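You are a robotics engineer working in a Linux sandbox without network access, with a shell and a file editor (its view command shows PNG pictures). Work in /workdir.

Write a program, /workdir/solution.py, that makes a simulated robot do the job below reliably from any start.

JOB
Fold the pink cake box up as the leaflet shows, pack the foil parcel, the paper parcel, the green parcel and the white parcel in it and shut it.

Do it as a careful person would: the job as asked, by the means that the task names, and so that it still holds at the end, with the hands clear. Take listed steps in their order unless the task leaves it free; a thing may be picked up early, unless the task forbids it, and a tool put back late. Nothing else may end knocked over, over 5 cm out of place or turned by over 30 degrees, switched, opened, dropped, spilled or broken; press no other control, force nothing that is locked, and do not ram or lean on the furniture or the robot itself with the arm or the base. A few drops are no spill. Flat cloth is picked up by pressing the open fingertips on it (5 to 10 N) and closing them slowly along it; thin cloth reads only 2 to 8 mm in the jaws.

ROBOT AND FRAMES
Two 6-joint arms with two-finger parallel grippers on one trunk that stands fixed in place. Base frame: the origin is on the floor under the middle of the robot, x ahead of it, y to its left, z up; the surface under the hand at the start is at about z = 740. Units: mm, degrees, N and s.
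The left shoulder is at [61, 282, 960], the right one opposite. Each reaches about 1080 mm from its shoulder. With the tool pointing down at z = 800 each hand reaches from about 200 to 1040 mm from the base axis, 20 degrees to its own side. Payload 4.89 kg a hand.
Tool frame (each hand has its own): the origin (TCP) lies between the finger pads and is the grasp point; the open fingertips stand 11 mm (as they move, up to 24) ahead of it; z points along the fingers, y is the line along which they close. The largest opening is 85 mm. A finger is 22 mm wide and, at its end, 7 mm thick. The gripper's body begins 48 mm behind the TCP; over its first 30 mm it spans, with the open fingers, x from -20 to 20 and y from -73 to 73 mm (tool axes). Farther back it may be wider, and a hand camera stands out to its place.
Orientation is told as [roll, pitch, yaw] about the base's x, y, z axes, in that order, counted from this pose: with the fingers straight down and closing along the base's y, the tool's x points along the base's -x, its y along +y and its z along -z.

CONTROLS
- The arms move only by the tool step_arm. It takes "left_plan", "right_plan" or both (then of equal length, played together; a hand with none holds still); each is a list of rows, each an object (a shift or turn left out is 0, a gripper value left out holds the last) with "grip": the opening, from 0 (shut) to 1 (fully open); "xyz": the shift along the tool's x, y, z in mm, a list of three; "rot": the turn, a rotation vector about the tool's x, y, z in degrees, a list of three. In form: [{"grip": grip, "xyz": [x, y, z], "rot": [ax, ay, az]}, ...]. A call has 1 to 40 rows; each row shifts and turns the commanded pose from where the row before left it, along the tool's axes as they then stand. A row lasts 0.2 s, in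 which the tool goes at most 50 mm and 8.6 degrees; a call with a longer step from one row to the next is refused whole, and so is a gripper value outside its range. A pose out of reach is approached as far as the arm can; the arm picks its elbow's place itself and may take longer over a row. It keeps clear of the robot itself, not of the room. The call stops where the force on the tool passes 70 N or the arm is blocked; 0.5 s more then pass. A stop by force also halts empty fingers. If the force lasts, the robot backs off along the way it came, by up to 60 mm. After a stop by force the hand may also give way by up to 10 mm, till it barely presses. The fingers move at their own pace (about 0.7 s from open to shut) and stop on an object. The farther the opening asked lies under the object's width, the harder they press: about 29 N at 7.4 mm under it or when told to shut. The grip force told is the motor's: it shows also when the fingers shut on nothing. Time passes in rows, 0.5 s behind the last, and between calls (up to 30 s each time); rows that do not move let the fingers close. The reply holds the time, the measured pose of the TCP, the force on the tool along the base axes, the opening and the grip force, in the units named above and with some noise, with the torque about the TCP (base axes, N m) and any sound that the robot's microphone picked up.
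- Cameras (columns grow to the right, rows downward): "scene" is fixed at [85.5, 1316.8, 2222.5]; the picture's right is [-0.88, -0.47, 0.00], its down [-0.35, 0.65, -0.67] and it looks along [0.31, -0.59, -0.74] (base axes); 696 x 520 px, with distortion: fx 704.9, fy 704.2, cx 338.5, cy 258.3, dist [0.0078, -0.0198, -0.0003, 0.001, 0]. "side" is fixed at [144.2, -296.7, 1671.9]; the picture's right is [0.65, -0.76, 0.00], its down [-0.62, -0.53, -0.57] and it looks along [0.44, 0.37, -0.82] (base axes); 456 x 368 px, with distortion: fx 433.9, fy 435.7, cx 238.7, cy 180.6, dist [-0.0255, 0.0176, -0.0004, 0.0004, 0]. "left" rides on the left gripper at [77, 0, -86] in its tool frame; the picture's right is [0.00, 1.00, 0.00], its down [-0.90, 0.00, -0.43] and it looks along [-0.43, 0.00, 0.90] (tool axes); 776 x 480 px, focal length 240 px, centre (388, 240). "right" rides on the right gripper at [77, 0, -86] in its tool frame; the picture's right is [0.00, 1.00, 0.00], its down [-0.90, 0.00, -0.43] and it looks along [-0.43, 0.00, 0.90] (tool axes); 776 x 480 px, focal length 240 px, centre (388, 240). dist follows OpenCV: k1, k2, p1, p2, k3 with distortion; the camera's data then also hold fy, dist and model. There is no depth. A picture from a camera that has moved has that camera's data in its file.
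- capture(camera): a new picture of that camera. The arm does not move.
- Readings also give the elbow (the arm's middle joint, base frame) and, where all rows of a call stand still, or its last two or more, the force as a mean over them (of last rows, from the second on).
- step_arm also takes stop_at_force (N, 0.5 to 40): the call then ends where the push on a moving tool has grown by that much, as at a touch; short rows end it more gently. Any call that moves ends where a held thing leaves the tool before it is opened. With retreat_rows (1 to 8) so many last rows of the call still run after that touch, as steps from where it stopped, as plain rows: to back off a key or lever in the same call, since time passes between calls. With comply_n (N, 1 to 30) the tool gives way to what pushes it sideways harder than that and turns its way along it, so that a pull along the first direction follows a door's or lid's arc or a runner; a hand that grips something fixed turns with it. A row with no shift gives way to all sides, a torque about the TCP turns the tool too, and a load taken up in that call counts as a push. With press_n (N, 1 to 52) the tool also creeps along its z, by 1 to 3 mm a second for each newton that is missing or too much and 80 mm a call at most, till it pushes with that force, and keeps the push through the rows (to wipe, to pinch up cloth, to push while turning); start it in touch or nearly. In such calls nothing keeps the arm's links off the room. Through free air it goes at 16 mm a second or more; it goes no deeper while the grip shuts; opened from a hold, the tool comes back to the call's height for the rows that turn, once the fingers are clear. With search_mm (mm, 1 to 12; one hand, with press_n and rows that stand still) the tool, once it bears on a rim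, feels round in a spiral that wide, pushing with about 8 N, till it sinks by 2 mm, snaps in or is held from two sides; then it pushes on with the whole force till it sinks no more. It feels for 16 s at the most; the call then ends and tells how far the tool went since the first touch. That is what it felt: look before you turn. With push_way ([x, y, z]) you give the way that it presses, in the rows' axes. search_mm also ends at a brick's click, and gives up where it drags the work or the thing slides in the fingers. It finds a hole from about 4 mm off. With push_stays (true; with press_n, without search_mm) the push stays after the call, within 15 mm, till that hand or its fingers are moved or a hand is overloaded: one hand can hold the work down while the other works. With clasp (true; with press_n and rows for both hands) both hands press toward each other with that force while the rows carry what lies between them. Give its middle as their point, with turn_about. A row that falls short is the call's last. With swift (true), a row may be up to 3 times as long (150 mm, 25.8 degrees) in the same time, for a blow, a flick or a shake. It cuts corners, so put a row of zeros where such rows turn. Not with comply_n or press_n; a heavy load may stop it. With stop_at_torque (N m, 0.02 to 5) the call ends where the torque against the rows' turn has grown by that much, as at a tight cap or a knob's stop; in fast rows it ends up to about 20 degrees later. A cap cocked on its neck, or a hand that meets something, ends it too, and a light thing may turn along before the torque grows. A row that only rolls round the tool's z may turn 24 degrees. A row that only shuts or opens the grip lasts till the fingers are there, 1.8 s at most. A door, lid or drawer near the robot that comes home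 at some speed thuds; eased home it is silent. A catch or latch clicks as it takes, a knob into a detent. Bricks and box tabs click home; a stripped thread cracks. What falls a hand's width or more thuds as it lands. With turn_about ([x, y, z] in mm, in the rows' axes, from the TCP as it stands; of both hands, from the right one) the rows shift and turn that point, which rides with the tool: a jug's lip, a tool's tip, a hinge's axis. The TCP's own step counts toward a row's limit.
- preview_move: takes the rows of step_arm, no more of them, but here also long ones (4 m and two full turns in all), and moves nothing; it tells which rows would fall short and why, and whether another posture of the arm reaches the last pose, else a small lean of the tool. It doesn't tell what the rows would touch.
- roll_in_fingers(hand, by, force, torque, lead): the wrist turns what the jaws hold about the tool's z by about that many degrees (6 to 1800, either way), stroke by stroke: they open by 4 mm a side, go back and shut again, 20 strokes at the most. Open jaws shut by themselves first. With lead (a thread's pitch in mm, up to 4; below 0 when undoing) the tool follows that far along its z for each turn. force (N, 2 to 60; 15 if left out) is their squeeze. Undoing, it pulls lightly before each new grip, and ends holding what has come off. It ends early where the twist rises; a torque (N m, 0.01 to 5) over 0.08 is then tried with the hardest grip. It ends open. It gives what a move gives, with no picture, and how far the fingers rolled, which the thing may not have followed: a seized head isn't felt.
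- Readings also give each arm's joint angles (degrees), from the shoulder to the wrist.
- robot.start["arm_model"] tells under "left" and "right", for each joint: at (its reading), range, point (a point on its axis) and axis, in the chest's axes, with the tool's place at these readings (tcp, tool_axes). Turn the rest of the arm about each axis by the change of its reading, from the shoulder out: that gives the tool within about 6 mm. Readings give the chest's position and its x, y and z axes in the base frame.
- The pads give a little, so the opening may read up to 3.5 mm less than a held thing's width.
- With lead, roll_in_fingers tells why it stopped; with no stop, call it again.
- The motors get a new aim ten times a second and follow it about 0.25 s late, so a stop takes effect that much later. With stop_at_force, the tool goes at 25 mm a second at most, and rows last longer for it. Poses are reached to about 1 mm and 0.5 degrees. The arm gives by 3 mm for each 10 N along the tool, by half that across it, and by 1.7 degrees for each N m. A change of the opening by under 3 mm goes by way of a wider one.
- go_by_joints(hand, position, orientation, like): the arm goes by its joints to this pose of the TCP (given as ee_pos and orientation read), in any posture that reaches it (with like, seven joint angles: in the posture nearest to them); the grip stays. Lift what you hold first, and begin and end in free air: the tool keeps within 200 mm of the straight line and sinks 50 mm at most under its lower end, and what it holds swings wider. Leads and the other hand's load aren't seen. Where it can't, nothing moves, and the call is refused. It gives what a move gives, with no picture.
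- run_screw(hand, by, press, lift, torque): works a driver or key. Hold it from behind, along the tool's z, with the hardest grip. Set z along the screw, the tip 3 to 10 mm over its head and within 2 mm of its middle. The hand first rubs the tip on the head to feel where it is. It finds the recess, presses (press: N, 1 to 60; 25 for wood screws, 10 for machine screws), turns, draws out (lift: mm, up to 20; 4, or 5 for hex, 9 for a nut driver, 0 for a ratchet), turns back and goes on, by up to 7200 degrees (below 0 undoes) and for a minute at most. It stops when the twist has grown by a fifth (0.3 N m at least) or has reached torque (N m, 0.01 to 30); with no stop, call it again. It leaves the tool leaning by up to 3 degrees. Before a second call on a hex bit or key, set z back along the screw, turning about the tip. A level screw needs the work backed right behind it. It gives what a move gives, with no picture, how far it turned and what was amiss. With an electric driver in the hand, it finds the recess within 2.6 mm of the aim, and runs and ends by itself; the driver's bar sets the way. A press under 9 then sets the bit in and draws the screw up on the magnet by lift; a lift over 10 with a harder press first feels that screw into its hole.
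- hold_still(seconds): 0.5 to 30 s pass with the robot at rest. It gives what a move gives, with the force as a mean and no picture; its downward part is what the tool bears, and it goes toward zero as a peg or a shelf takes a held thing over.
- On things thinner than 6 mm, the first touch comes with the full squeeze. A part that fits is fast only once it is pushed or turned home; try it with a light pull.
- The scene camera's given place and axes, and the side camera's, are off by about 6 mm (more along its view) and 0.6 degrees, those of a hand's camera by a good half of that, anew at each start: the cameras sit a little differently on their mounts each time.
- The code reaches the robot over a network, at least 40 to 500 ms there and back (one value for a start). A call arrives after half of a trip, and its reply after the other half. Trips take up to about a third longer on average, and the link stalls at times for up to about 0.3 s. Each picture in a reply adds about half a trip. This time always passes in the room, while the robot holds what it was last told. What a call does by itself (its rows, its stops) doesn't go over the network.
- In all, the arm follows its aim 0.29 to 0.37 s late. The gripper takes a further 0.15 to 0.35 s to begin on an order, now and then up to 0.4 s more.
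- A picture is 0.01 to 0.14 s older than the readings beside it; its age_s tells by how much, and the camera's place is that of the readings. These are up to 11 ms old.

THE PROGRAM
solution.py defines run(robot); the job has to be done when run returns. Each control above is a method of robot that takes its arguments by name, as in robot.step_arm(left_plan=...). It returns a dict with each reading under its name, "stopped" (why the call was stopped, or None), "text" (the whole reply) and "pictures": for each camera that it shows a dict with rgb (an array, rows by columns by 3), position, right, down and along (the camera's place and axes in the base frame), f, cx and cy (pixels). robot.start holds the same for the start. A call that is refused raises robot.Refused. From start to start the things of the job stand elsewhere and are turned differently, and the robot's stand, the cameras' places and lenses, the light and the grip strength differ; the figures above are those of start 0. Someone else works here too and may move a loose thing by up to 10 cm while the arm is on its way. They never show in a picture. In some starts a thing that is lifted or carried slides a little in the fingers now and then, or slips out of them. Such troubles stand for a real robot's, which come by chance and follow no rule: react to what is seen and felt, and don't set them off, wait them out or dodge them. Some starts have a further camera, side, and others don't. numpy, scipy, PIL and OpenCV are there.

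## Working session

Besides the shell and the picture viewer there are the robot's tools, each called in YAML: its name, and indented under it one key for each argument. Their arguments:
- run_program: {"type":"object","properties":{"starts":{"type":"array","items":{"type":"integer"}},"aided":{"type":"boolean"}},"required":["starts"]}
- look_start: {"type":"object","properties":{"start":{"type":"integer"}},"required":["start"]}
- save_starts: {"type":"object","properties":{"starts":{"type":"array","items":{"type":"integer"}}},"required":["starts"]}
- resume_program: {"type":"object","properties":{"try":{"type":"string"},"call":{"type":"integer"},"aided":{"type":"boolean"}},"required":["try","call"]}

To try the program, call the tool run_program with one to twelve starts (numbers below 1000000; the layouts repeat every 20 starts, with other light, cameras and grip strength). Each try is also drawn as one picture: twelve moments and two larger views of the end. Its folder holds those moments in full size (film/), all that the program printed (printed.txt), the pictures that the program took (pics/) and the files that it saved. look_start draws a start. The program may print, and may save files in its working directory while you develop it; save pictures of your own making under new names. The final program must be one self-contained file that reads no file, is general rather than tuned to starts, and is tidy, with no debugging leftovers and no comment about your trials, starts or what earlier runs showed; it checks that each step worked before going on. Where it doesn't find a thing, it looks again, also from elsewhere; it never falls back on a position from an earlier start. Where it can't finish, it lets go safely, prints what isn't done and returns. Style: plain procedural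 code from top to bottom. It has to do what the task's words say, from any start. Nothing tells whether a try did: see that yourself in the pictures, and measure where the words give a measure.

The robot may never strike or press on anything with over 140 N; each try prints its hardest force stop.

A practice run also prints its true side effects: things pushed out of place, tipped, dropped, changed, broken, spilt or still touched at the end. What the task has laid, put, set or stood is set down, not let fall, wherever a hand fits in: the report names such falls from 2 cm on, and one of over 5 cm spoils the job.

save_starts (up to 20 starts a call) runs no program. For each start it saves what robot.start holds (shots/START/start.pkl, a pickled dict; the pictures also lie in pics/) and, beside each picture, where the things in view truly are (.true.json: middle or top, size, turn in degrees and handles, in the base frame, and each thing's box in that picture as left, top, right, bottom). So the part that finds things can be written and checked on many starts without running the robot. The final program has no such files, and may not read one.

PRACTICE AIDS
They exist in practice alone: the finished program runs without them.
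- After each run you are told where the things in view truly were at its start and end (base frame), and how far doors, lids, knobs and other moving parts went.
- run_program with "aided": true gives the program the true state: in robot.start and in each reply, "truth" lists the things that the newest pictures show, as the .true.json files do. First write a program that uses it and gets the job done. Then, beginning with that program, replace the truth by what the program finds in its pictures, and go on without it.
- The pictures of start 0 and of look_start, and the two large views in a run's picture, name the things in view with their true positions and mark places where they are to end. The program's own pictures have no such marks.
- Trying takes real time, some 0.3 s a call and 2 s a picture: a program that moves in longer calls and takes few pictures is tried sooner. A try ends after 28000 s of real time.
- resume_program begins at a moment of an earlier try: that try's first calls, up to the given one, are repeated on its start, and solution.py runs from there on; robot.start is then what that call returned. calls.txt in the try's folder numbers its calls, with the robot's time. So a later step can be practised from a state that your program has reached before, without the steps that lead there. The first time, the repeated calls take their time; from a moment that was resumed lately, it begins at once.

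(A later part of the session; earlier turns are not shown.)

```bash
cd /workdir; cat src/g_pack.py src/h_run.py
```

```text
# ---------------------------------------------------------------- parcels

LYING, ON_EDGE = vec(90, 35, 21), vec(90, 21, 35)
ALIKE = {'foil': 'white', 'white': 'foil'}


def outline_contrast(view, place, size, gap=1.5):
    """How well a block at this place stands out, from 0 to 1, by the pixels at a gap inside and outside its outline."""
    corners = np.array([(u, v, z) for u in (-0.5, 0.5) for v in (-0.5, 0.5) for z in (0, 1)]) * size + UP * 3
    pixels = to_pixels(view, on_table(place, corners))
    hull = pixels[cv2.convexHull(pixels.astype(np.float32), returnPoints=False)[:, 0]]
    sides = np.roll(hull, -1, axis=0) - hull
    lengths = np.linalg.norm(sides, axis=1)
    points = (hull + sides * np.linspace(0.1, 0.9, 12)[:, None, None]).reshape(-1, 2)
    normals = np.tile(sides[:, ::-1] * (gap, -gap) / lengths[:, None], (12, 1))
    steps = [sample(plane, points + normals) - sample(plane, points - normals) for plane in view.shade]
    contrast = np.tanh(np.abs(steps).max(axis=0) / (0.2 * gap))
    return np.average(contrast * (1 - sample(view.hidden, points, 1)), weights=np.tile(lengths, 12))


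def wrapping(view, place, size):
    """Which parcel this is, if any, by how its ends differ from the cream of a label; and that cream, if its own label shows."""
    def colours(along, across):
        patch = np.array([(u, v * size[1], size[2] + 3) for u in along for v in np.linspace(-across, across, 11)])
        return np.array([sample(plane, to_pixels(view, on_table(place, patch))) for plane in view.shade])

    label = colours(range(-20, 21), 0.2)
    cream = np.median(label[:, label[1] >= np.median(label[1])], axis=1)
    labelled = cream[1] - np.percentile(label[1], 5) > 0.12 and -0.06 < cream[1] - cream[2] < 0.34 and abs(cream[0] - cream[1]) < 0.17 and cream[1] > 4.4
    ends = [colours(along, 0.27) for along in (range(-39, -29), range(30, 40))]
    red, green, blue = np.median(np.hstack(ends), axis=1) - (cream if labelled else S.cream)
    crinkles = np.mean([np.ptp(np.percentile(end[1], (10, 90))) for end in ends])
    hues = np.diff(np.hstack(ends), axis=0)
    name = 'unknown' if labelled else None
    if np.ptp(np.percentile(hues, (15, 85), axis=1), axis=0).max() < 0.16:
        if green - red > 0.12 and green - blue > 0.05:
            name = 'green'
        elif red - green > 0.1 and green - blue > 0.1:
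            name = 'paper'
        elif abs(red - green) < 0.12 and green - blue < 0.02 and green > -0.9:
            name = 'foil' if crinkles + max(0, -green) * (0.5 if labelled else 0.2) > 0.15 else 'white'
    return name, cream if labelled else None


def find_parcels(view, middle, span):
    """The parcels that show within a span of a point, the clearest first."""
    def side_pair(edges, blur, apart, axis):
        edges = cv2.dilate(cv2.blur(edges, blur), np.ones((3, 3)))
        return np.roll(edges, int(apart / 4), axis) * np.roll(edges, -int(apart / 4), axis)

    ticks = np.arange(-span - 50, span + 50, 2.0)
    grid = np.stack(np.meshgrid(ticks, ticks, LYING[2] + 3, indexing='ij'), axis=-1)[:, :, 0]
    peaks = []
    for angle in range(0, 180, 6):
        points = on_table((*middle[:2], angle), grid)
        pixels = to_pixels(view, points).astype(np.float32)
        shown = cv2.remap(view.hidden, pixels, None, cv2.INTER_NEAREST, borderValue=1) == 0
        top = np.array([cv2.remap(plane, pixels, None, cv2.INTER_LINEAR) for plane in view.shade])
        ends, flanks = (np.tanh(np.abs(change).max(axis=0) / 0.12) * shown for change in np.gradient(top, axis=(1, 2)))
        for size in (LYING, ON_EDGE):
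            fit = (side_pair(flanks, (1, 40), size[1], 1) * side_pair(ends, (int(size[1] * 0.4), 1), size[0], 0)) ** 0.25
            best = (fit > 0.5) & (fit == cv2.dilate(fit, np.ones((11, 11)))) & (np.linalg.norm(grid[..., :2], axis=2) < span)
            peaks += [(fit[i, j] - 0.1 * (size is ON_EDGE), vec(*points[i, j, :2], angle), size) for i, j in np.argwhere(best)]

    tried, blocks = [], []
    for _, place, size in sorted(peaks, key=lambda peak: -peak[0]):
        if len(tried) < 14 and all(np.linalg.norm((place - other)[:2]) > 22 for other in tried):
            tried.append(place)
            fit = minimize(lambda at: -outline_contrast(view, at, size), place, method='Nelder-Mead',
                           options={'initial_simplex': place + 3 * np.r_[[np.zeros(3)], np.eye(3)], 'xatol': 0.2, 'fatol': 1})
            name, cream = wrapping(view, fit.x, size)
            merit = -fit.fun - 0.25 * (cream is None) - 0.1 * (name == 'unknown')
            blocks.append(SimpleNamespace(name=name, place=fit.x, size=size, merit=merit, cream=cream))
    found = []
    for block in sorted(blocks, key=lambda block: -block.merit):
        if block.name and block.merit > 0.5 and not any(overlap(block, other) for other in found):
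            found.append(block)
    if found and found[0].merit > 0.9:
        S.cream = found[0].cream
    return found


def overlap(parcel, other):
    spine = [(u, 0, 0) for u in range(-28, 29, 7)]
    return np.linalg.norm(on_table(parcel.place, spine)[:, None] - on_table(other.place, spine), axis=2).min() < 22


def apart(parcel, other):
    return np.linalg.norm((parcel.place - other.place)[:2])


def lengthwise(parcel):
    return vec(cos(parcel.place[2]), sin(parcel.place[2]), 0)


def spot_in_box(parcel):
    """Its u, v and angle."""
    return np.r_[in_frame(S.place, (*parcel.place[:2], 0))[:2], wrap(parcel.place[2] - S.place[2], 180)]


def look_into_box():
    """Notes the box's place and the spots of the parcels in it."""
    look(['lid'])
    x, y, _ = on_table(S.place, (-10, 0, 0))
    spots = map(spot_in_box, find_parcels(view_from('right', x, y, 310, S.place[2]), S.place, 110))
    S.packed = [spot for spot in spots if abs(spot[0]) < 55 and abs(spot[1]) < 90]


def packed_between(low, high):
    return [spot for spot in S.packed if low < spot[1] < high]


def over_parcel(parcel, height, opening=None):
    return vec(*parcel.place[:2], TABLE + height + 22), tool(wrap(parcel.place[2] - 30, 180) + 30), opening


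def hover_over(name, stowed):
    """Finds a parcel, other than those stowed, and holds the open hand over it till a close picture shows it lying there.

    Foil and white paper can pass for each other, from afar above all."""
    def find(view, middle, span, names):
        loose = [parcel for parcel in find_parcels(view, middle, span) if all(np.linalg.norm((spot_in_box(parcel) - spot)[:2]) > 15 for spot in stowed)]
        return sorted((parcel for parcel in loose if parcel.name in names), key=lambda parcel: 0.1 * (parcel.name != name) - parcel.merit)

    def close_look(parcel, names):
        for _ in range(3):
            reach('right', over_parcel(parcel, 110, 85), 200)
            seen = min(find(snap('right'), parcel.place, 120, names), key=lambda seen: apart(seen, parcel), default=None)
            if not seen or apart(seen, parcel) < 15 and seen.merit > 0.65:
                return seen
            parcel = seen

    alike = [name, ALIKE.get(name)]
    lookouts = [(530, -150, 0), (560, -260, 90), (400, -200, 0), (640, -120, 0)]
    lookouts.insert(0 if len(S.packed) > len(stowed) else 2, (*on_table(S.place, (0, -70, 0))[:2], 90))
    for count, (x, y, yaw) in enumerate(lookouts):
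        view = view_from('right', x, y, 400, yaw)
        for parcel in find(view, to_plane(view, vec(388, 165)[None], TABLE)[0], 270, alike)[:3]:
            parcel = close_look(parcel, [name] if name == 'foil' and count < 2 else alike)
            if parcel:
                return parcel
    raise Trouble(f'the {name} parcel was not found')


def off_centre(parcel):
    """How far along its length the parcel lies from the middle of the jaws that have shut on it."""
    view = snap('right')
    return max(range(-46, 47, 2), key=lambda shift: outline_contrast(view, parcel.place + lengthwise(parcel) * shift, parcel.size, 6))


def lower_to(lowest):
    """Tells whether the parcel in the jaws came all the way down."""
    move('right', [lowest], speed=1.5, stop_at_force=3, carrying=True)
    return tip_of('right')[2] < 20


def release(width):
    grip('right', width + 5)
    move('right', [lifted(S.aim['right'], 140)], speed=20)


def shove(parcel, toward):
    """A shut finger pushes a parcel lengthwise, the way nearer to a direction, as far as the tray's rim. Tells which way."""
    def behind(distance, height):
        position, axes, _ = over_parcel(parcel, height + 2)
        return position - way * distance, axes, 0

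    way = lengthwise(parcel) * np.copysign(1, lengthwise(parcel) @ toward)
    reach('right', behind(65, 55), 140, speed=25)
    if not move('right', [behind(65, 14)], speed=5, stop_at_force=4):
        move('right', [behind(22, 14)], speed=3, stop_at_force=2)
    move('right', [lifted(S.aim['right'], 140)], speed=20)
    return way


def make_way(parcel):
    """Pushes a parcel and the neighbour that lies in the fingers' way past each other."""
    fingers = on_table(parcel.place, [(0, v, 0) for v in (-30, 30)])
    for other in find_parcels(snap('right'), parcel.place, 120):
        gap = np.max(np.abs(in_frame(other.place, fingers) / other.size)[:, :2], axis=1).min()
        if apart(other, parcel) > 8 and gap < 0.7:
            shove(other, -shove(parcel, (parcel.place - other.place) * (1, 1, 0)))
            return


def grasp(parcel):
    """Tells whether the jaws have shut on the parcel's middle. If not, they come up again."""
    width = parcel.size[1]
    move('right', [over_parcel(parcel, 45, width + 16)], speed=20)
    if not move('right', [over_parcel(parcel, 8)], speed=5, stop_at_force=4) or tip_of('right')[2] < 16:
        grip('right', width - 5)
        if abs(opening_of('right') - width) < 3 and abs(off_centre(parcel)) <= 8:
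            return True
    release(width + 11)
    return False


def take(name, stowed):
    """Grips a parcel. If that fails though the parcel has not been moved, something is in the fingers' way."""
    missed = None
    for _ in range(6):
        parcel = hover_over(name, stowed)
        if missed and apart(parcel, missed) < 6:
            make_way(parcel)
            missed = None
        elif grasp(parcel):
            return parcel
        else:
            missed = parcel
    raise Trouble('the fingers did not get round the parcel')


def pack(name, seat, stowed):
    """Carries a parcel in over the front part of the side wall, clear of the lid's wing, and sets it down at v = seat."""
    def in_box(u, v, height):
        return pose((u, v, height), tool(), ahead=22)

    parcel, S.set_down = take(name, stowed), None
    width = parcel.size[1]
    way = [over_parcel(parcel, 95), in_box(-12, -170, 95), in_box(-5, seat, 93)]
    try:
        move('right', [over_parcel(parcel, 45)], speed=10, carrying=True)
        move('right', way + [in_box(2, seat, 38)], speed=30, carrying=True)
        if not lower_to(in_box(4, seat, 0)):
            raise Trouble('the parcel came down on something')
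    except Trouble:
        if abs(opening_of('right') - width) < 3:
            u, v, _ = tip_of('right')
            way_back = way[::-1] if abs(u) < 66 and abs(v) < 160 else way[:1]
            move('right', [lifted(S.aim['right'], 115), *way_back, over_parcel(parcel, 30)], speed=25)
            lower_to(over_parcel(parcel, 0))
            release(width)
        raise
    release(width)
    S.set_down = name


def finger_into_box(u, v):
    reach('right', pose((u, v, 35), tool(), 0), 140, speed=25)
    if move('right', [pose((u, v, 6), tool())], speed=5, stop_at_force=4):
        raise Trouble('the fingers came down on something')


def spread_pair():
    """Opening fingers push the first two parcels out to the side walls."""
    u, v, _ = np.mean(S.packed, axis=0) if len(S.packed) == 2 else (4, 0, 0)
    finger_into_box(u, v)
    move('right', [pose((u, np.interp(opening, [0, 82], [v, 1.5]), 6), tool(), opening, tips(opening)) for opening in range(7, 83, 5)])
    move('right', [pose((u, 1.5, 12), tool(), 73, 14), pose((u, 1.5, 130), tool())], speed=20)


def nudge_third():
    """A shut finger pushes the third parcel up to the first, to make room for the last."""
    u, v, _ = packed_between(-50, 27)[0]
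    finger_into_box(u, v - 35)
    move('right', [pose((u, 10, 6), tool())], speed=3, stop_at_force=8)
    move('right', [pose((u, 4, 10), tool()), pose((u, 4, 140), tool())], speed=20)


# ---------------------------------------------------------------- the job

def astray():
    """How far the box is from where the hands work on it. With the lid half over it, it stays where it is."""
    return 0 if S.station is None or lid_slope() > 110 else np.linalg.norm((S.place - S.station) * (1, 1, 2))


def carry_to_station():
    if S.locked:
        carry_by_side_wall(max(S.locked), S.station)
    else:
        carry_by_front_wall(S.station, False)


def insist(what, is_done, act, check):
    """Acts, clears the hands and checks by a look, till the thing is seen to be done. A box that has strayed is first fetched back."""
    for _ in range(6):
        if is_done():
            return
        try:
            if astray() > 45:
                carry_to_station()
            else:
                act()
        except Trouble as trouble:
            print(f'While trying to {what}: {trouble}')
        let_go()
        try:
            check()
        except Trouble as trouble:
            raise GiveUp(f'{what}: {trouble}')
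    if not is_done():
        raise GiveUp(what)


def fold(what, least, act, *also_moved):
    """A folding step: it is done when the creases named stand at their least angles."""
    insist(what, lambda: all(S.folds[name] >= angle for name, angle in least.items()), act, lambda: look([*least, *also_moved]))


def bring_to(wish, *hand_spots):
    S.station = free_place(vec(*wish), footprint(*hand_spots))
    insist('move the box to where the hands can work on it', lambda: astray() < 16, carry_to_station, look)


def fold_end_walls():
    insist('slide the blank clear', lambda: overhang() < 0 and S.cover is None, slide_blank, survey)
    fold('lift the front wall', {'front wall': 45}, lift_front_wall)
    goal = free_place(vec(480, 240, -20), footprint((212, -205)))
    fold('fold the front wall', {'front wall': 79}, lambda: carry_by_front_wall(goal, True))
    bring_to(goal, (212, -205))
    fold('lift the right wing', {'right wing': 17}, lift_wing)
    fold('fold the back wall', {'back wall': 78}, fold_back_wall, 'lid', 'right wing')


def fold_sides():
    bring_to((510, 280, 0), (-8, -270), (-8, 280), (110, -220), (110, 230))
    for s, side in HAND.items():
        fold(f'fold in the {side} ears', {f'{side} front ear': EAR_IN, f'{side} back ear': EAR_IN}, lambda: fold_ears(s))
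    for s, side in HAND.items():
        fold(f'raise the {side} wall', {f'{side} outer wall': 40}, lambda: raise_outer_wall(s))
    lock_side(-1)
    bring_to((520, 200, 0), (0, -150), (0, 260))
    lock_side(1)


def lock_side(s):
    wall = f'{HAND[s]} outer wall'
    insist(f'lock the {HAND[s]} wall', lambda: s in S.locked and S.folds[wall] > 75, lambda: roll_inner_wall(s), lambda: look([wall]))


def fold_lid_parts():
    bring_to((465, 162, 10))
    for s in (-1, 1):
        fold(f'fold the {HAND[s]} wing', {f'{HAND[s]} wing': 78}, lambda: fold_wing(s), 'lid')
    fold('fold the tuck flap', {'flap': 50}, fold_flap, 'lid')


def stow(name, seat):
    """A parcel that has slipped into the box does not count: it is taken up again and set down."""
    def is_stowed():
        return S.set_down == name and any(abs(spot[2]) < 20 for spot in packed_between(seat - 18, seat + 18))

    stowed = S.packed
    insist(f'pack the {name} parcel', is_stowed, lambda: pack(name, seat, stowed), look_into_box)


def pack_parcels():
    """Each parcel is set down near the middle, where the jaws have room, and then pushed aside."""
    stow('foil', 35)
    stow('paper', -35)
    insist('make room in the box', lambda: not packed_between(-62, 62), spread_pair, look_into_box)
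    stow('green', 8)
    insist('make room in the box', lambda: not packed_between(-50, 27), nudge_third, look_into_box)
    stow('white', -18)


def run(robot):
    S.robot, S.reply, S.pressing, S.station = robot, robot.start, set(), None
    S.clicks, S.locked = 0, set()
    S.packed, S.set_down, S.cream = [], None, np.log([205, 195, 162])
    S.aim = {hand: measured(hand) for hand in HAND.values()}
    S.doubt = {hand: np.diag([1, 1, 1, 0.1, 0.1, 0.1]) for hand in HAND.values()}
    S.mount = {hand: np.zeros(6) for hand in HAND.values()}
    S.place, S.folds, S.seen_folds = np.zeros(3), dict.fromkeys(PANELS, 0.0), dict.fromkeys(PANELS, 0.0)
    try:
        survey()
        fold_end_walls()
        fold_sides()
        fold_lid_parts()
        pack_parcels()
        fold('shut the lid', {'lid': 85}, shut_lid)
        print('The box is folded, packed and shut.')
    except (GiveUp, Trouble) as reason:
        print(f'Not done, nor what follows it: {reason}')
        let_go()
        with contextlib.suppress(Trouble):
            travel({})
```

```bash
cd /workdir; cat src/a_base.py src/b_move.py src/c_see.py
```

```text
"""Folds the pink cake box, packs the four parcels and shuts it.

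Box frame: the origin lies on the table under the middle of the box's floor, u points
toward the lid, v to the left of that and z up. A side is +1 (left) or -1 (right).
"""
import contextlib
import re
from types import SimpleNamespace

import cv2
import numpy as np
from scipy.ndimage import map_coordinates
from scipy.optimize import least_squares, minimize
from scipy.spatial.transform import Rotation

TABLE = 740.0
UP = np.array([0.0, 0.0, 1.0])
DOWNWARD = np.diag([-1.0, 1.0, -1.0])
HAND = {1: 'left', -1: 'right'}
EAR_IN = 65

S = SimpleNamespace()


class Trouble(Exception):
    """A step went wrong, and may be tried again."""


class GiveUp(Exception):
    """The job cannot be finished."""


# ---------------------------------------------------------------- geometry

def vec(*parts):
    return np.array(parts, float)


def sin(degrees):
    return np.sin(np.radians(degrees))


def cos(degrees):
    return np.cos(np.radians(degrees))


def unit(v):
    return v / np.linalg.norm(v)


def turn(axis, degrees):
    x, y, z = unit(vec(*axis))
    k = np.array([[0, -z, y], [z, 0, -x], [-y, x, 0]])
    return np.eye(3) + sin(degrees) * k + (1 - cos(degrees)) * k @ k


def wrap(angle, period=360):
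    return (angle + period / 2) % period - period / 2


def on_table(place, points):
    """Base-frame points from those in the frame of a thing that lies at (x, y, angle)."""
    return np.asarray(points, float) @ turn(UP, place[2]).T + vec(place[0], place[1], TABLE)


def in_frame(place, points):
    return (np.asarray(points, float) - vec(place[0], place[1], TABLE)) @ turn(UP, place[2])


# ---------------------------------------------------------------- the card

def cut_blank():
    """The panels as they lie flat: name -> (parent, point on the crease, outward way, outline)."""
    def mirrored(half):
        return half + [(u, -v) for u, v in reversed(half)]

    panels = {
        'floor': (None, None, None, mirrored([(-66, 105.8), (66, 105.8)])),
        'front wall': ('floor', (-66, 0), (-1, 0), mirrored([(-118, 0.1), (-121, 8), (-129, 11), (-129, 103.5), (-66, 103.5)])),
        'back wall': ('floor', (66, 0), (1, 0), mirrored([(66, 103.5), (130, 103.5)])),
        'lid': ('back wall', (130, 0), (1, 0), mirrored([(130, 97.5), (259.6, 97.5)])),
        'flap': ('lid', (259.6, 0), (1, 0), mirrored([(259.6, 94), (301, 94), (310, 91.6), (316.6, 85), (319, 76)])),
    }
    ear = [(67.5, 103.5), (128, 103.5), (128, 140), (112, 165.5), (67.5, 165.5)]
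    wing = [(133, 97.5), (134, 107.5), (139, 118), (147, 127.5), (168, 142.5), (188, 155), (237, 155), (257, 97.5)]
    for s, side in HAND.items():
        for name, parent, crease, outline in (
                ('front ear', 'front wall', 103.5, [(-u, v) for u, v in ear]),
                ('back ear', 'back wall', 103.5, ear),
                ('outer wall', 'floor', 105.8, [(-66, 105.8), (66, 105.8), (66, 169.7), (-66, 169.7)]),
                ('wall top', side + ' outer wall', 169.7, [(-64, 169.7), (64, 169.7), (64, 174.6), (-64, 174.6)]),
                ('inner wall', side + ' wall top', 174.6, [(-62, 174.6), (62, 174.6), (60, 237.5), (-60, 237.5)]),
                ('wing', 'lid', 97.5, wing)):
            panels[f'{side} {name}'] = (parent, (0, s * crease), (0, s), [(u, s * v) for u, v in outline])
    return panels


PANELS = cut_blank()
OUTLINES = {name: np.array([(u, v, 0.9) for u, v in panel[3]]) for name, panel in PANELS.items()}


def folded(folds, points=OUTLINES):
    """Where the panels' points come to lie, in the box frame, with the creases at these angles."""
    frames = {'floor': (np.eye(3), np.zeros(3))}
    for name, (parent, crease, outward, _) in PANELS.items():
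        if parent:
            axes, shift = frames[parent]
            bend = turn((outward[1], -outward[0], 0), folds.get(name, 0))
            pivot = vec(*crease, 0.9)
            frames[name] = (axes @ bend, shift + axes @ (pivot - bend @ pivot))
    return {name: p @ frames[name][0].T + frames[name][1] for name, p in points.items()}


def along_outline(corners, step):
    """Points along a closed outline."""
    points = []
    for a, b in zip(corners, np.roll(corners, -1, axis=0)):
        count = max(1, int(np.linalg.norm(b - a) / step))
        points += [a + (b - a) * (k + 0.5) / count for k in range(count)]
    return np.array(points)


RIMS = {name: along_outline(outline, 5) for name, outline in OUTLINES.items()}


# ---------------------------------------------------------------- moving the hands
# A pose is (TCP, tool axes, opening in mm or None), in the base frame.

def tool(yaw=0, to_u=0, to_v=0):
    """Tool axes with the fingers down, turned by yaw, the hand then leaning toward +u and +v."""
    lean = np.hypot(to_u, to_v)
    return (turn((-to_v, to_u, 0), lean) if lean else np.eye(3)) @ turn(UP, yaw) @ DOWNWARD


def pointing(fingers, camera_side):
    z = unit(fingers)
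    x = unit(camera_side - z * (camera_side @ z))
    return np.array([x, np.cross(z, x), z]).T


def tips(opening):
    """How far the fingertips stand ahead of the TCP."""
    return np.interp(opening, [0, 20, 40, 60, 85], [24, 23.3, 21.3, 17.8, 11])


def pose(tip, axes, opening=None, ahead=24, place=None):
    """The pose that brings the fingertips to a point, with point and axes in the box frame."""
    place = S.place if place is None else place
    axes = turn(UP, place[2]) @ axes
    return on_table(place, tip) - axes[:, 2] * ahead, axes, opening


def shifted(old, shift=(0, 0, 0), opening=None):
    return old[0] + turn(UP, S.place[2]) @ vec(*shift), old[1], opening


def backed(old, distance, opening=None):
    return old[0] - old[1][:, 2] * distance, old[1], opening


def lifted(old, height):
    return vec(*old[0][:2], max(old[0][2], TABLE + height)), old[1], old[2]


def measured(hand):
    axes = Rotation.from_euler('xyz', S.reply[hand + '_orientation'], degrees=True).as_matrix() @ DOWNWARD
    return vec(*S.reply[hand + '_ee_pos']), axes, None


def opening_of(hand):
    return S.reply[hand + '_width']


def tip_of(hand):
    position, axes, _ = measured(hand)
    return in_frame(S.place, position + axes[:, 2] * tips(opening_of(hand)))


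def split(start, way, speed, spin):
    steps = []
    for old, new in zip([start] + way, way):
        twist = Rotation.from_matrix(old[1].T @ new[1]).as_rotvec(degrees=True)
        count = int(np.ceil(max(1, np.linalg.norm(new[0] - old[0]) / speed, np.linalg.norm(twist) / spin) - 0.001))
        for part in np.arange(1, count + 1) / count:
            axes = old[1] @ Rotation.from_rotvec(twist * part, degrees=True).as_matrix()
            steps.append((old[0] + (new[0] - old[0]) * part, axes, new[2]))
    return steps


def rows_for(hand, steps):
    rows = []
    for old, new in zip([S.aim[hand]] + steps, steps):
        rows.append({'xyz': (old[1].T @ (new[0] - old[0])).tolist(),
                     'rot': Rotation.from_matrix(old[1].T @ new[1]).as_rotvec(degrees=True).tolist()})
        if new[2] is not None:
            rows[-1]['grip'] = float(np.clip(new[2] / 85, 0, 1))
    return rows


def note(reply):
    S.reply = reply
    S.clicks += sum(line.count('click') for line in reply['text'].splitlines() if 'heard' in line)


def track_aim(hand, steps, jolt):
    """Rows start from the commanded pose, which cannot be read and which touches shift. A Kalman filter keeps track of it."""
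    def spread(mm, degrees):
        return np.diag(np.repeat([mm, degrees], 3) ** 2)

    position, axes, _ = measured(hand)
    before, last = ([S.aim[hand]] + steps)[-2:]
    carry = np.eye(6)
    carry[:3, 3:] = np.radians(np.cross(np.eye(3), last[0] - S.aim[hand][0]).T)
    doubt = carry @ S.doubt[hand] @ carry.T + spread(*jolt)
    load = np.linalg.norm(S.reply[hand + '_wrist_force'])
    noise = spread(0.5 + 0.04 * np.linalg.norm(last[0] - before[0]) + 0.5 * load, 0.25 + 0.05 * load)
    gain = doubt @ np.linalg.inv(doubt + noise)
    fix = gain @ np.r_[position - last[0], Rotation.from_matrix(axes @ last[1].T).as_rotvec(degrees=True)]
    S.doubt[hand] = doubt - gain @ doubt
    S.aim[hand] = last[0] + fix[:3], Rotation.from_rotvec(fix[3:], degrees=True).as_matrix() @ last[1], None


def send(steps, **options):
    """One call of step_arm. Tells why the call ended early, if it did."""
    try:
        note(S.robot.step_arm(**{hand + '_plan': rows_for(hand, steps[hand]) for hand in steps}, **options))
    except S.robot.Refused as refusal:
        raise Trouble(f'a move was refused ({refusal})')
    text = S.reply['text']
    stop = 'out of reach' if 'out of reach' in text else 'touch' if 'as much as was asked' in text else S.reply['stopped']
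    for hand, way in steps.items():
        here = measured(hand)
        if stop == 'touch':
            track_aim(hand, [min(split(S.aim[hand], way, 0.25, 0.25), key=lambda step: np.linalg.norm(step[0] - here[0]))], (1, 0.5))
        elif stop:
            track_aim(hand, [here] * 2, (4, 1))
        elif 'press_n' in options:
            track_aim(hand, [(here[0], way[-1][1])] * 2, (6, 0.3))
        else:
            track_aim(hand, way, (0.1, 0.02))
    return stop


def move(hand, way, speed=45, spin=8, carrying=False, **options):
    """Takes a hand through poses, by so many mm and degrees a row. Tells whether a touch ended it."""
    S.pressing.discard(hand)
    while way:
        steps = split(S.aim[hand], way, speed, spin)
        sent, way = steps[:40], steps[40:]
        stop = send({hand: sent}, **options)
        if stop == 'touch':
            return True
        if stop and 'held thing left' in S.reply['text'] and not carrying:
            way = steps[int(re.search(r'stopped in row (\d+)', S.reply['text'])[1]) - 1:]
        elif stop:
            raise Trouble(f'the {hand} hand was stopped: {stop}')
    return False


def press(hand, direction, force, way=None, speed=3, **options):
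    """Pushes along a direction of the box frame, standing still or through some poses."""
    push_way = S.aim[hand][1].T @ turn(UP, S.place[2]) @ direction
    move(hand, way or [S.aim[hand]] * 4, speed, press_n=force, push_way=push_way.tolist(), **options)
    if options.get('push_stays'):
        S.pressing.add(hand)


def grip(hand, opening):
    move(hand, [shifted(S.aim[hand], opening=opening)] * 4)


def wait(seconds):
    note(S.robot.hold_still(seconds=seconds))


def reach(hand, goal, height, speed=45):
    """Up to a height over the table, across, and down to a pose."""
    move(hand, [lifted(S.aim[hand], height), lifted(goal, height), goal], speed)


def hold_down(hand, spot, axes, force, opening=0, slide=0):
    """Pins a thing to the table; the push stays while the other hand works. The hand may come down a little farther along u."""
    def at(height, along=0):
        return pose((spot[0] + along, spot[1], low + height), axes, opening, tips(opening))

    low = 11 * np.sqrt(1 - axes[2, 2] ** 2)
    reach(hand, at(10, slide), 150)
    if slide:
        move(hand, [at(8)], speed=5)
    if not move(hand, [at(-6)], speed=1, stop_at_force=3) or tip_of(hand)[2] > low + 9:
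        raise Trouble('the fingers did not come down where they should')
    press(hand, -UP, force, push_stays=True)


def back_off(hand, distance=80):
    """Lets go of any card and draws the fingers out the way that they point."""
    if 1 < opening_of(hand) < 15:
        move(hand, [shifted(S.aim[hand], opening=28)] * 4, stop_at_force=40)
    move(hand, [backed(S.aim[hand], distance)], speed=25)


def let_go():
    for hand in sorted(HAND.values(), key=lambda hand: hand in S.pressing):
        if S.aim[hand][0][2] < TABLE + 200 or 1 < opening_of(hand) < 15:
            try:
                back_off(hand)
            except Trouble as trouble:
                print(f'While letting go: {trouble}')


def one_by_one(goals):
    """Takes the hands to their poses in turn. Arms that stand in each other's way first step aside."""
    for _ in range(3):
        with contextlib.suppress(Trouble):
            for hand, goal in goals.items():
                reach(hand, goal, 300)
            return
        for s, hand in HAND.items():
            with contextlib.suppress(Trouble):
                move(hand, [(S.aim[hand][0] + vec(0, s * 100, 0), S.aim[hand][1], None)], speed=20)
    raise Trouble('the arms are blocked')


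def travel(goals):
    """Both hands go high over the table to their poses, or else to their resting places; at once if they can."""
    resting = {hand: (vec(440, 240 + s * 420, TABLE + 360), DOWNWARD, 85) for s, hand in HAND.items() if hand not in goals}
    targets = {**resting, **goals}
    ways = {hand: [S.aim[hand]] * 4 * (hand in goals) + [lifted(S.aim[hand], 300), lifted(goal, 300), goal, goal] for hand, goal in targets.items()}
    while ways:
        steps = {hand: split(S.aim[hand], way, 48, 8.4) for hand, way in ways.items()}
        count = min(40, max(map(len, steps.values())))
        if send({hand: (way + way[-1:] * count)[:count] for hand, way in steps.items()}):
            return one_by_one(targets)
        ways = {hand: way[count:] for hand, way in steps.items() if way[count:]}


# ---------------------------------------------------------------- pictures

# Half of the open gripper as its own camera sees it: pixels from the middle column, and rows.
OPEN_GRIPPER = [(0, 392), (85, 392), (76, 330), (76, 272), (108, 272), (166, 330), (258, 350), (380, 480)]


def make_view(hand, picture):
    """A hand camera's picture, with the maps that the fits below work on."""
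    rgb = cv2.GaussianBlur(picture['rgb'].astype(np.float32), (0, 0), 0.7) + 8
    red, green, blue = rgb.transpose(2, 0, 1)
    tint = (red - green) / (red + green) - 0.7 * np.maximum((green - blue) / (green + blue), -0.03)
    # In glare the red channel clips, and the card looks paler.
    least = np.interp(red, [245, 262], [0.095, 0.04])
    pink = cv2.morphologyEx((tint > least).astype(np.uint8), cv2.MORPH_CLOSE, np.ones((3, 3), np.uint8))
    hidden = np.ones_like(pink)
    hidden[3:-3, 3:-3] = 0
    cv2.fillPoly(hidden, [np.array([(picture['cx'] + s * dx, y) for s in (-1, 1) for dx, y in OPEN_GRIPPER[::s]], np.int32)], 1)
    depth = cv2.distanceTransform(1 - pink, cv2.DIST_L2, 5) - cv2.distanceTransform(pink, cv2.DIST_L2, 5) + pink - 0.5
    return SimpleNamespace(
        hand=hand, rgb=rgb, shade=np.log(rgb).transpose(2, 0, 1).copy(), pink=pink, hidden=hidden, depth=cv2.GaussianBlur(depth, (0, 0), 0.8),
        votes=(2.0 * pink - 1).astype(np.float32) * (1 - hidden),
        position=vec(*picture['position']), axes=np.array([picture[k] for k in ('right', 'down', 'along')], float).T,
        f=picture['f'], centre=vec(picture['cx'], picture['cy']))


def camera_of(view, mount=None):
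    """The camera's place and axes, with the error of its mount taken out."""
    mount = S.mount[view.hand] if mount is None else mount
    return view.position + view.axes @ mount[:3], view.axes @ Rotation.from_rotvec(mount[3:], degrees=True).as_matrix()


def to_pixels(view, points, mount=None):
    position, axes = camera_of(view, mount)
    p = (points - position) @ axes
    return p[..., :2] / np.maximum(p[..., 2:], 10) * view.f + view.centre


def to_plane(view, pixels, z):
    position, axes = camera_of(view)
    rays = np.c_[(pixels - view.centre) / view.f, np.ones(len(pixels))] @ axes.T
    return position + rays * ((z - position[2]) / np.minimum(rays[:, 2], -0.05))[:, None]


def sample(image, pixels, outside=0.0):
    return map_coordinates(image, pixels.T[::-1], order=1, cval=outside, output=float)


def draw_box(view, place, folds):
    mask = np.zeros(view.pink.shape, np.uint8)
    for outline in folded(folds).values():
        cv2.fillPoly(mask, [np.round(to_pixels(view, on_table(place, outline)) * 8).astype(np.int32)], 1, shift=3)
    return mask


def pink_covered(views, place, folds):
    """Pink pixels less others under the box, as it would show."""
    return sum(cv2.sumElems(view.votes * draw_box(view, place, folds))[0] for view in views)


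def skyline(view, place, folds):
    """For each panel, the points of its rim that lie on the box's visible outline."""
    inner = cv2.erode(draw_box(view, place, folds), np.ones((5, 5), np.uint8))
    points = {}
    for name, rim in folded(folds, RIMS).items():
        pixels = to_pixels(view, on_table(place, rim))
        points[name] = RIMS[name][(sample(inner, pixels) < 0.2) & (sample(view.hidden, pixels, 1) < 0.1)]
    return points


def fit_outline(views, place, folds, loose=(), mounts=()):
    """Draws the box's outline onto the pictures. The creases and camera mounts named may give too.

    Returns the place, the folds, the mounts and the share of the outline that was found."""
    def unpack(x):
        bent = dict(folds, **dict(zip(loose, x[3:])))
        moved = dict(S.mount, **dict(zip(mounts, x[3 + len(loose):].reshape(-1, 6))))
        return x[:3], bent, moved

    def misses(x):
        at, bent, moved = unpack(x)
        gaps = []
        for view, points in zip(views, skylines):
            rim = on_table(at, np.vstack(list(folded(bent, points).values())))
            gaps.append(sample(view.depth, to_pixels(view, rim, moved[view.hand]), 30))
        return np.concatenate(gaps)

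    def cost(x):
        gaps = misses(x)
        return np.r_[np.sign(gaps) * reach * np.sqrt(np.log1p((gaps / reach) ** 2)), (x - first) / spread]

    first = x = np.concatenate([place, [folds.get(name, 0) for name in loose]] + [S.mount[hand] for hand in mounts])
    spread = np.array([50, 50, 20] + [4] * len(loose) + [1.5, 1.5, 1.5, 0.15, 0.15, 0.15] * len(mounts))
    for reach in (6, 2.5, 1):
        skylines = [skyline(view, *unpack(x)[:2]) for view in views]
        x = x + least_squares(lambda d: cost(x + d), np.zeros(len(x)), diff_step=None, max_nfev=15).x
    gaps = misses(x)
    return (*unpack(x), np.sum(abs(gaps) < 2) / max(len(gaps), 60))


def search_box(view, folds):
    """The best place for the box over the greatest pink patch on the table, or None."""
    count, blobs, stats, middles = cv2.connectedComponentsWithStats(cv2.morphologyEx(view.pink, cv2.MORPH_OPEN, np.ones((7, 7), np.uint8)))
    best = (0, None)
    for blob in np.argsort(-stats[1:, cv2.CC_STAT_AREA])[:2] + 1:
        middle = to_plane(view, np.argwhere(blobs == blob)[::7, ::-1], TABLE).mean(axis=0)
        for angle in range(-180, 180, 10):
            place = vec(*middle[:2], angle)
            for _ in range(2):
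                shown = np.argwhere(draw_box(view, place, folds)[::3, ::3] > view.hidden[::3, ::3]) * 3
                if len(shown):
                    place[:2] += (middle - to_plane(view, shown[:, ::-1], TABLE).mean(axis=0))[:2]
            best = max(best, (pink_covered([view], place, folds), place), key=lambda found: found[0])
    return best[1]
```

```bash
cd /workdir; cat src/d_room.py src/e_look.py; tail -5 runs/052_start67/log.txt | cut -c1-250
```

```text
# ---------------------------------------------------------------- room on the table

CELL = 4
CELLS = np.stack(np.meshgrid(np.arange(160, 1040, CELL), np.arange(-400, 800, CELL), TABLE, indexing='ij'), axis=-1)[:, :, 0]


def map_table(views):
    """The table's front edge as a line, and for each cell how far off the nearest other thing stands."""
    marked, seen = np.zeros((2, *CELLS.shape[:2]))
    for view in views:
        shade = np.log(cv2.GaussianBlur(view.rgb, (0, 0), 1))
        slope = np.hypot(*np.gradient(shade, axis=(0, 1))).max(axis=2)
        unseen = view.hidden | cv2.dilate(draw_box(view, S.place, S.folds) & view.pink, np.ones((9, 9), np.uint8))
        pixels = to_pixels(view, CELLS.reshape(-1, 3))
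        shown = sample(unseen, pixels, 1).reshape(seen.shape) < 0.1
        rough = shown & (sample(slope, pixels).reshape(seen.shape) > 0.03)
        marked += shown * cv2.dilate(rough.astype(np.uint8), np.ones((3, 3), np.uint8))
        seen += shown
    blocked = marked > 0.7 * seen

    x, y = CELLS[..., 0], CELLS[..., 1]
    lines = [(slant, x0) for slant in np.arange(-0.12, 0.13, 0.01) for x0 in range(170, 430, CELL)]
    front = max(lines, key=lambda line: np.sum(marked[blocked & (abs(x - np.polyval(line, y)) < CELL)] - 1))
    blocked &= x > np.polyval(front, y) + 16
    _, blobs, stats, _ = cv2.connectedComponentsWithStats(blocked.astype(np.uint8))
    blocked &= stats[blobs, cv2.CC_STAT_AREA] > 40
    return front, CELL * cv2.distanceTransform((~blocked).astype(np.uint8), cv2.DIST_L2, 5)


def find_cover(views):
    """Where something lies on the flat blank, or None."""
    points = on_table(S.place, np.vstack([0.85 * rim + 0.15 * rim.mean(axis=0) for rim in RIMS.values()]))
    bare = np.any([sample(view.votes, to_pixels(view, points)) > 0 for view in views], axis=0)
    return points[~bare].mean(axis=0) if np.sum(~bare) > 3 else None


def crowding(place, points):
    """How hard these points of the box frame come up against other things."""
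    cells = (on_table(place, points) - CELLS[0, 0])[:, :2] / CELL
    return np.sum(np.maximum(0, 14 - sample(S.room, cells[:, ::-1])) ** 2) / 10


def footprint(*hand_spots):
    rim = np.vstack(list(folded(S.folds, RIMS).values()))
    return np.vstack([rim[rim[:, 2] < 45]] + [[(u + du, v + dv, 0) for du in range(-20, 21, 5) for dv in (-10, 0)] for u, v in hand_spots])


def free_place(wish, points):
    """The place nearest to the wished one where these points of the box frame have room."""
    wish = vec(max(wish[0], np.polyval(S.front, wish[1]) + 95), *wish[1:])
    offsets = [vec(dx, dy, da) for dx in range(-20, 21, 10) for dy in range(-80, 81, 10) for da in range(-10, 11, 5)]
    return wish + min(offsets, key=lambda d: crowding(wish + d, points) + np.linalg.norm(d * (2, 1, 4)))


def free_route(start, goal):
    """Places from here to there, bowed as far as it takes to get the card past other things."""
    def route(bow):
        def middle(place):
            return np.r_[on_table(place, (70, 0, 0))[:2], place[2]]
        line = [middle(start) + k * (middle(goal) - middle(start)) + bow * min(1, 4 * k, 4 - 4 * k) for k in np.linspace(0, 1, 25)]
        return [np.r_[on_table(place, (-70, 0, 0))[:2], place[2]] for place in line]

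    points = footprint()
    bows = [vec(dx, dy, 0) for dx in range(-100, 61, 20) for dy in range(-60, 61, 15)]
    return route(min(bows, key=lambda bow: np.mean([crowding(place, points) for place in route(bow)]) + np.linalg.norm(bow) / 3))


# ---------------------------------------------------------------- looking at the box

def snap(hand):
    return make_view(hand, S.robot.capture(camera=hand)['pictures'][hand])


def view_from(hand, x, y, height, yaw):
    """A picture taken with the hand's camera at this height over a point of the table."""
    axes = tool(yaw)
    travel({hand: (vec(x, y, TABLE + height) - axes @ vec(77, 0, -86), axes, 85)})
    return snap(hand)


def wide_views(offset):
    return [view_from('right', x + offset, y, 490, yaw) for x, y, yaw in ((430, 0, 0), (540, 0, 90), (660, 100, 170))]


def find_box(views, folds):
    guesses = [guess for guess in (search_box(view, folds) for view in views) if guess is not None]
    return max(guesses, key=lambda guess: pink_covered(views, guess, folds), default=None)


def survey():
    """Finds the flat blank, and by it the errors of the camera mounts; then maps the table."""
    for offset in (0, 60, -40):
        views = wide_views(offset)
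        place = find_box(views, S.folds)
        if place is None:
            continue
        x, y, _ = on_table(place, (70, 0, 0))
        views += [view_from('left', x - 110, y, 470, 0), view_from('left', min(x, 560), y + 110, 450, -90)]
        travel({})
        place, _, mount, share = fit_outline(views, place, S.folds, mounts=('left', 'right'))
        if share > 0.55:
            S.place, S.mount = vec(*place[:2], wrap(place[2] - 45) + 45), mount
            S.front, S.room = map_table(views)
            S.cover = find_cover(views)
            return
    raise GiveUp('the flat box was not found')


def measure_box(views, place, folds, creases):
    """Tries every angle for the creases in doubt, then fits the whole outline."""
    def merit(name, angle):
        return pink_covered(views, place, {**folds, name: angle}) - abs(angle - expected[name])

    expected = dict(folds)
    loose = [name for name in ('front wall', 'back wall', 'lid', 'flap', 'left outer wall', 'right outer wall') if folds[name]]
    for _ in range(2):
        place, folds, _, _ = fit_outline(views, place, folds, loose)
        for name in creases:
            folds[name] = max([folds[name], *range(-60 if name == 'lid' else -30 if 'ear' in name else 0, 121, 6)], key=lambda angle: merit(name, angle))
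    place, folds, _, share = fit_outline(views, place, folds, sorted({*loose, *creases}))
    return place, folds, share


def look(creases=()):
    """Finds the box anew, first where it should be, and measures the creases named. It may also be as it was seen last."""
    def best_fit(places):
        fits = [measure_box(views, place, folds, creases) for place, folds in zip(places, shapes) if place is not None]
        merits = [pink_covered(views, place, folds) * (0.97 if k else 1) for k, (place, folds, _) in enumerate(fits)]
        return fits[np.argmax(merits)] if fits else (None, None, 0)

    x, y, _ = on_table(S.place, (30, 0, 0))
    views = [view_from('left', x - 30, y, 400, 0), view_from('right', x, y - 190, 370, 90)]
    shapes = [S.folds] + [S.seen_folds] * (S.seen_folds != S.folds)
    place, folds, share = best_fit([S.place] * 2)
    for offset in (0, 60):
        if share < 0.6:
            views += wide_views(offset)
            place, folds, share = best_fit([find_box(views, folds) for folds in shapes])
    if share < 0.5:
        raise GiveUp('the box was not found again')
    S.place, S.folds, S.seen_folds = vec(*place[:2], wrap(place[2] - 45) + 45), folds, dict(folds)
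    travel({})
111 r[-30 -58 303] F[0 0 0] right hand out of reach, approached as far as the arm can: row 4 (row 4: joint 3 at its end (1 is at the shoulder); short by 28.0 mm and 1.0 degrees) 
FAILED the arms are blocked
left f[-2 62 14]1/0 p[ 11 -63  34]1/0 g[ 10 -62  14]-0/0 w[   7 -124   14]-2/0 tray [556.0, -123.0, 745.0]
STOPPED
end t207 BW=-0 FLAP=-0 FW=0 LBE=0 LFE=-0 LIW=0 LOW=0 LWT=0 LW=0 LID=0 RBE=0 RFE=-0 RIW=0 ROW=0 RWT=0 RW=0
```

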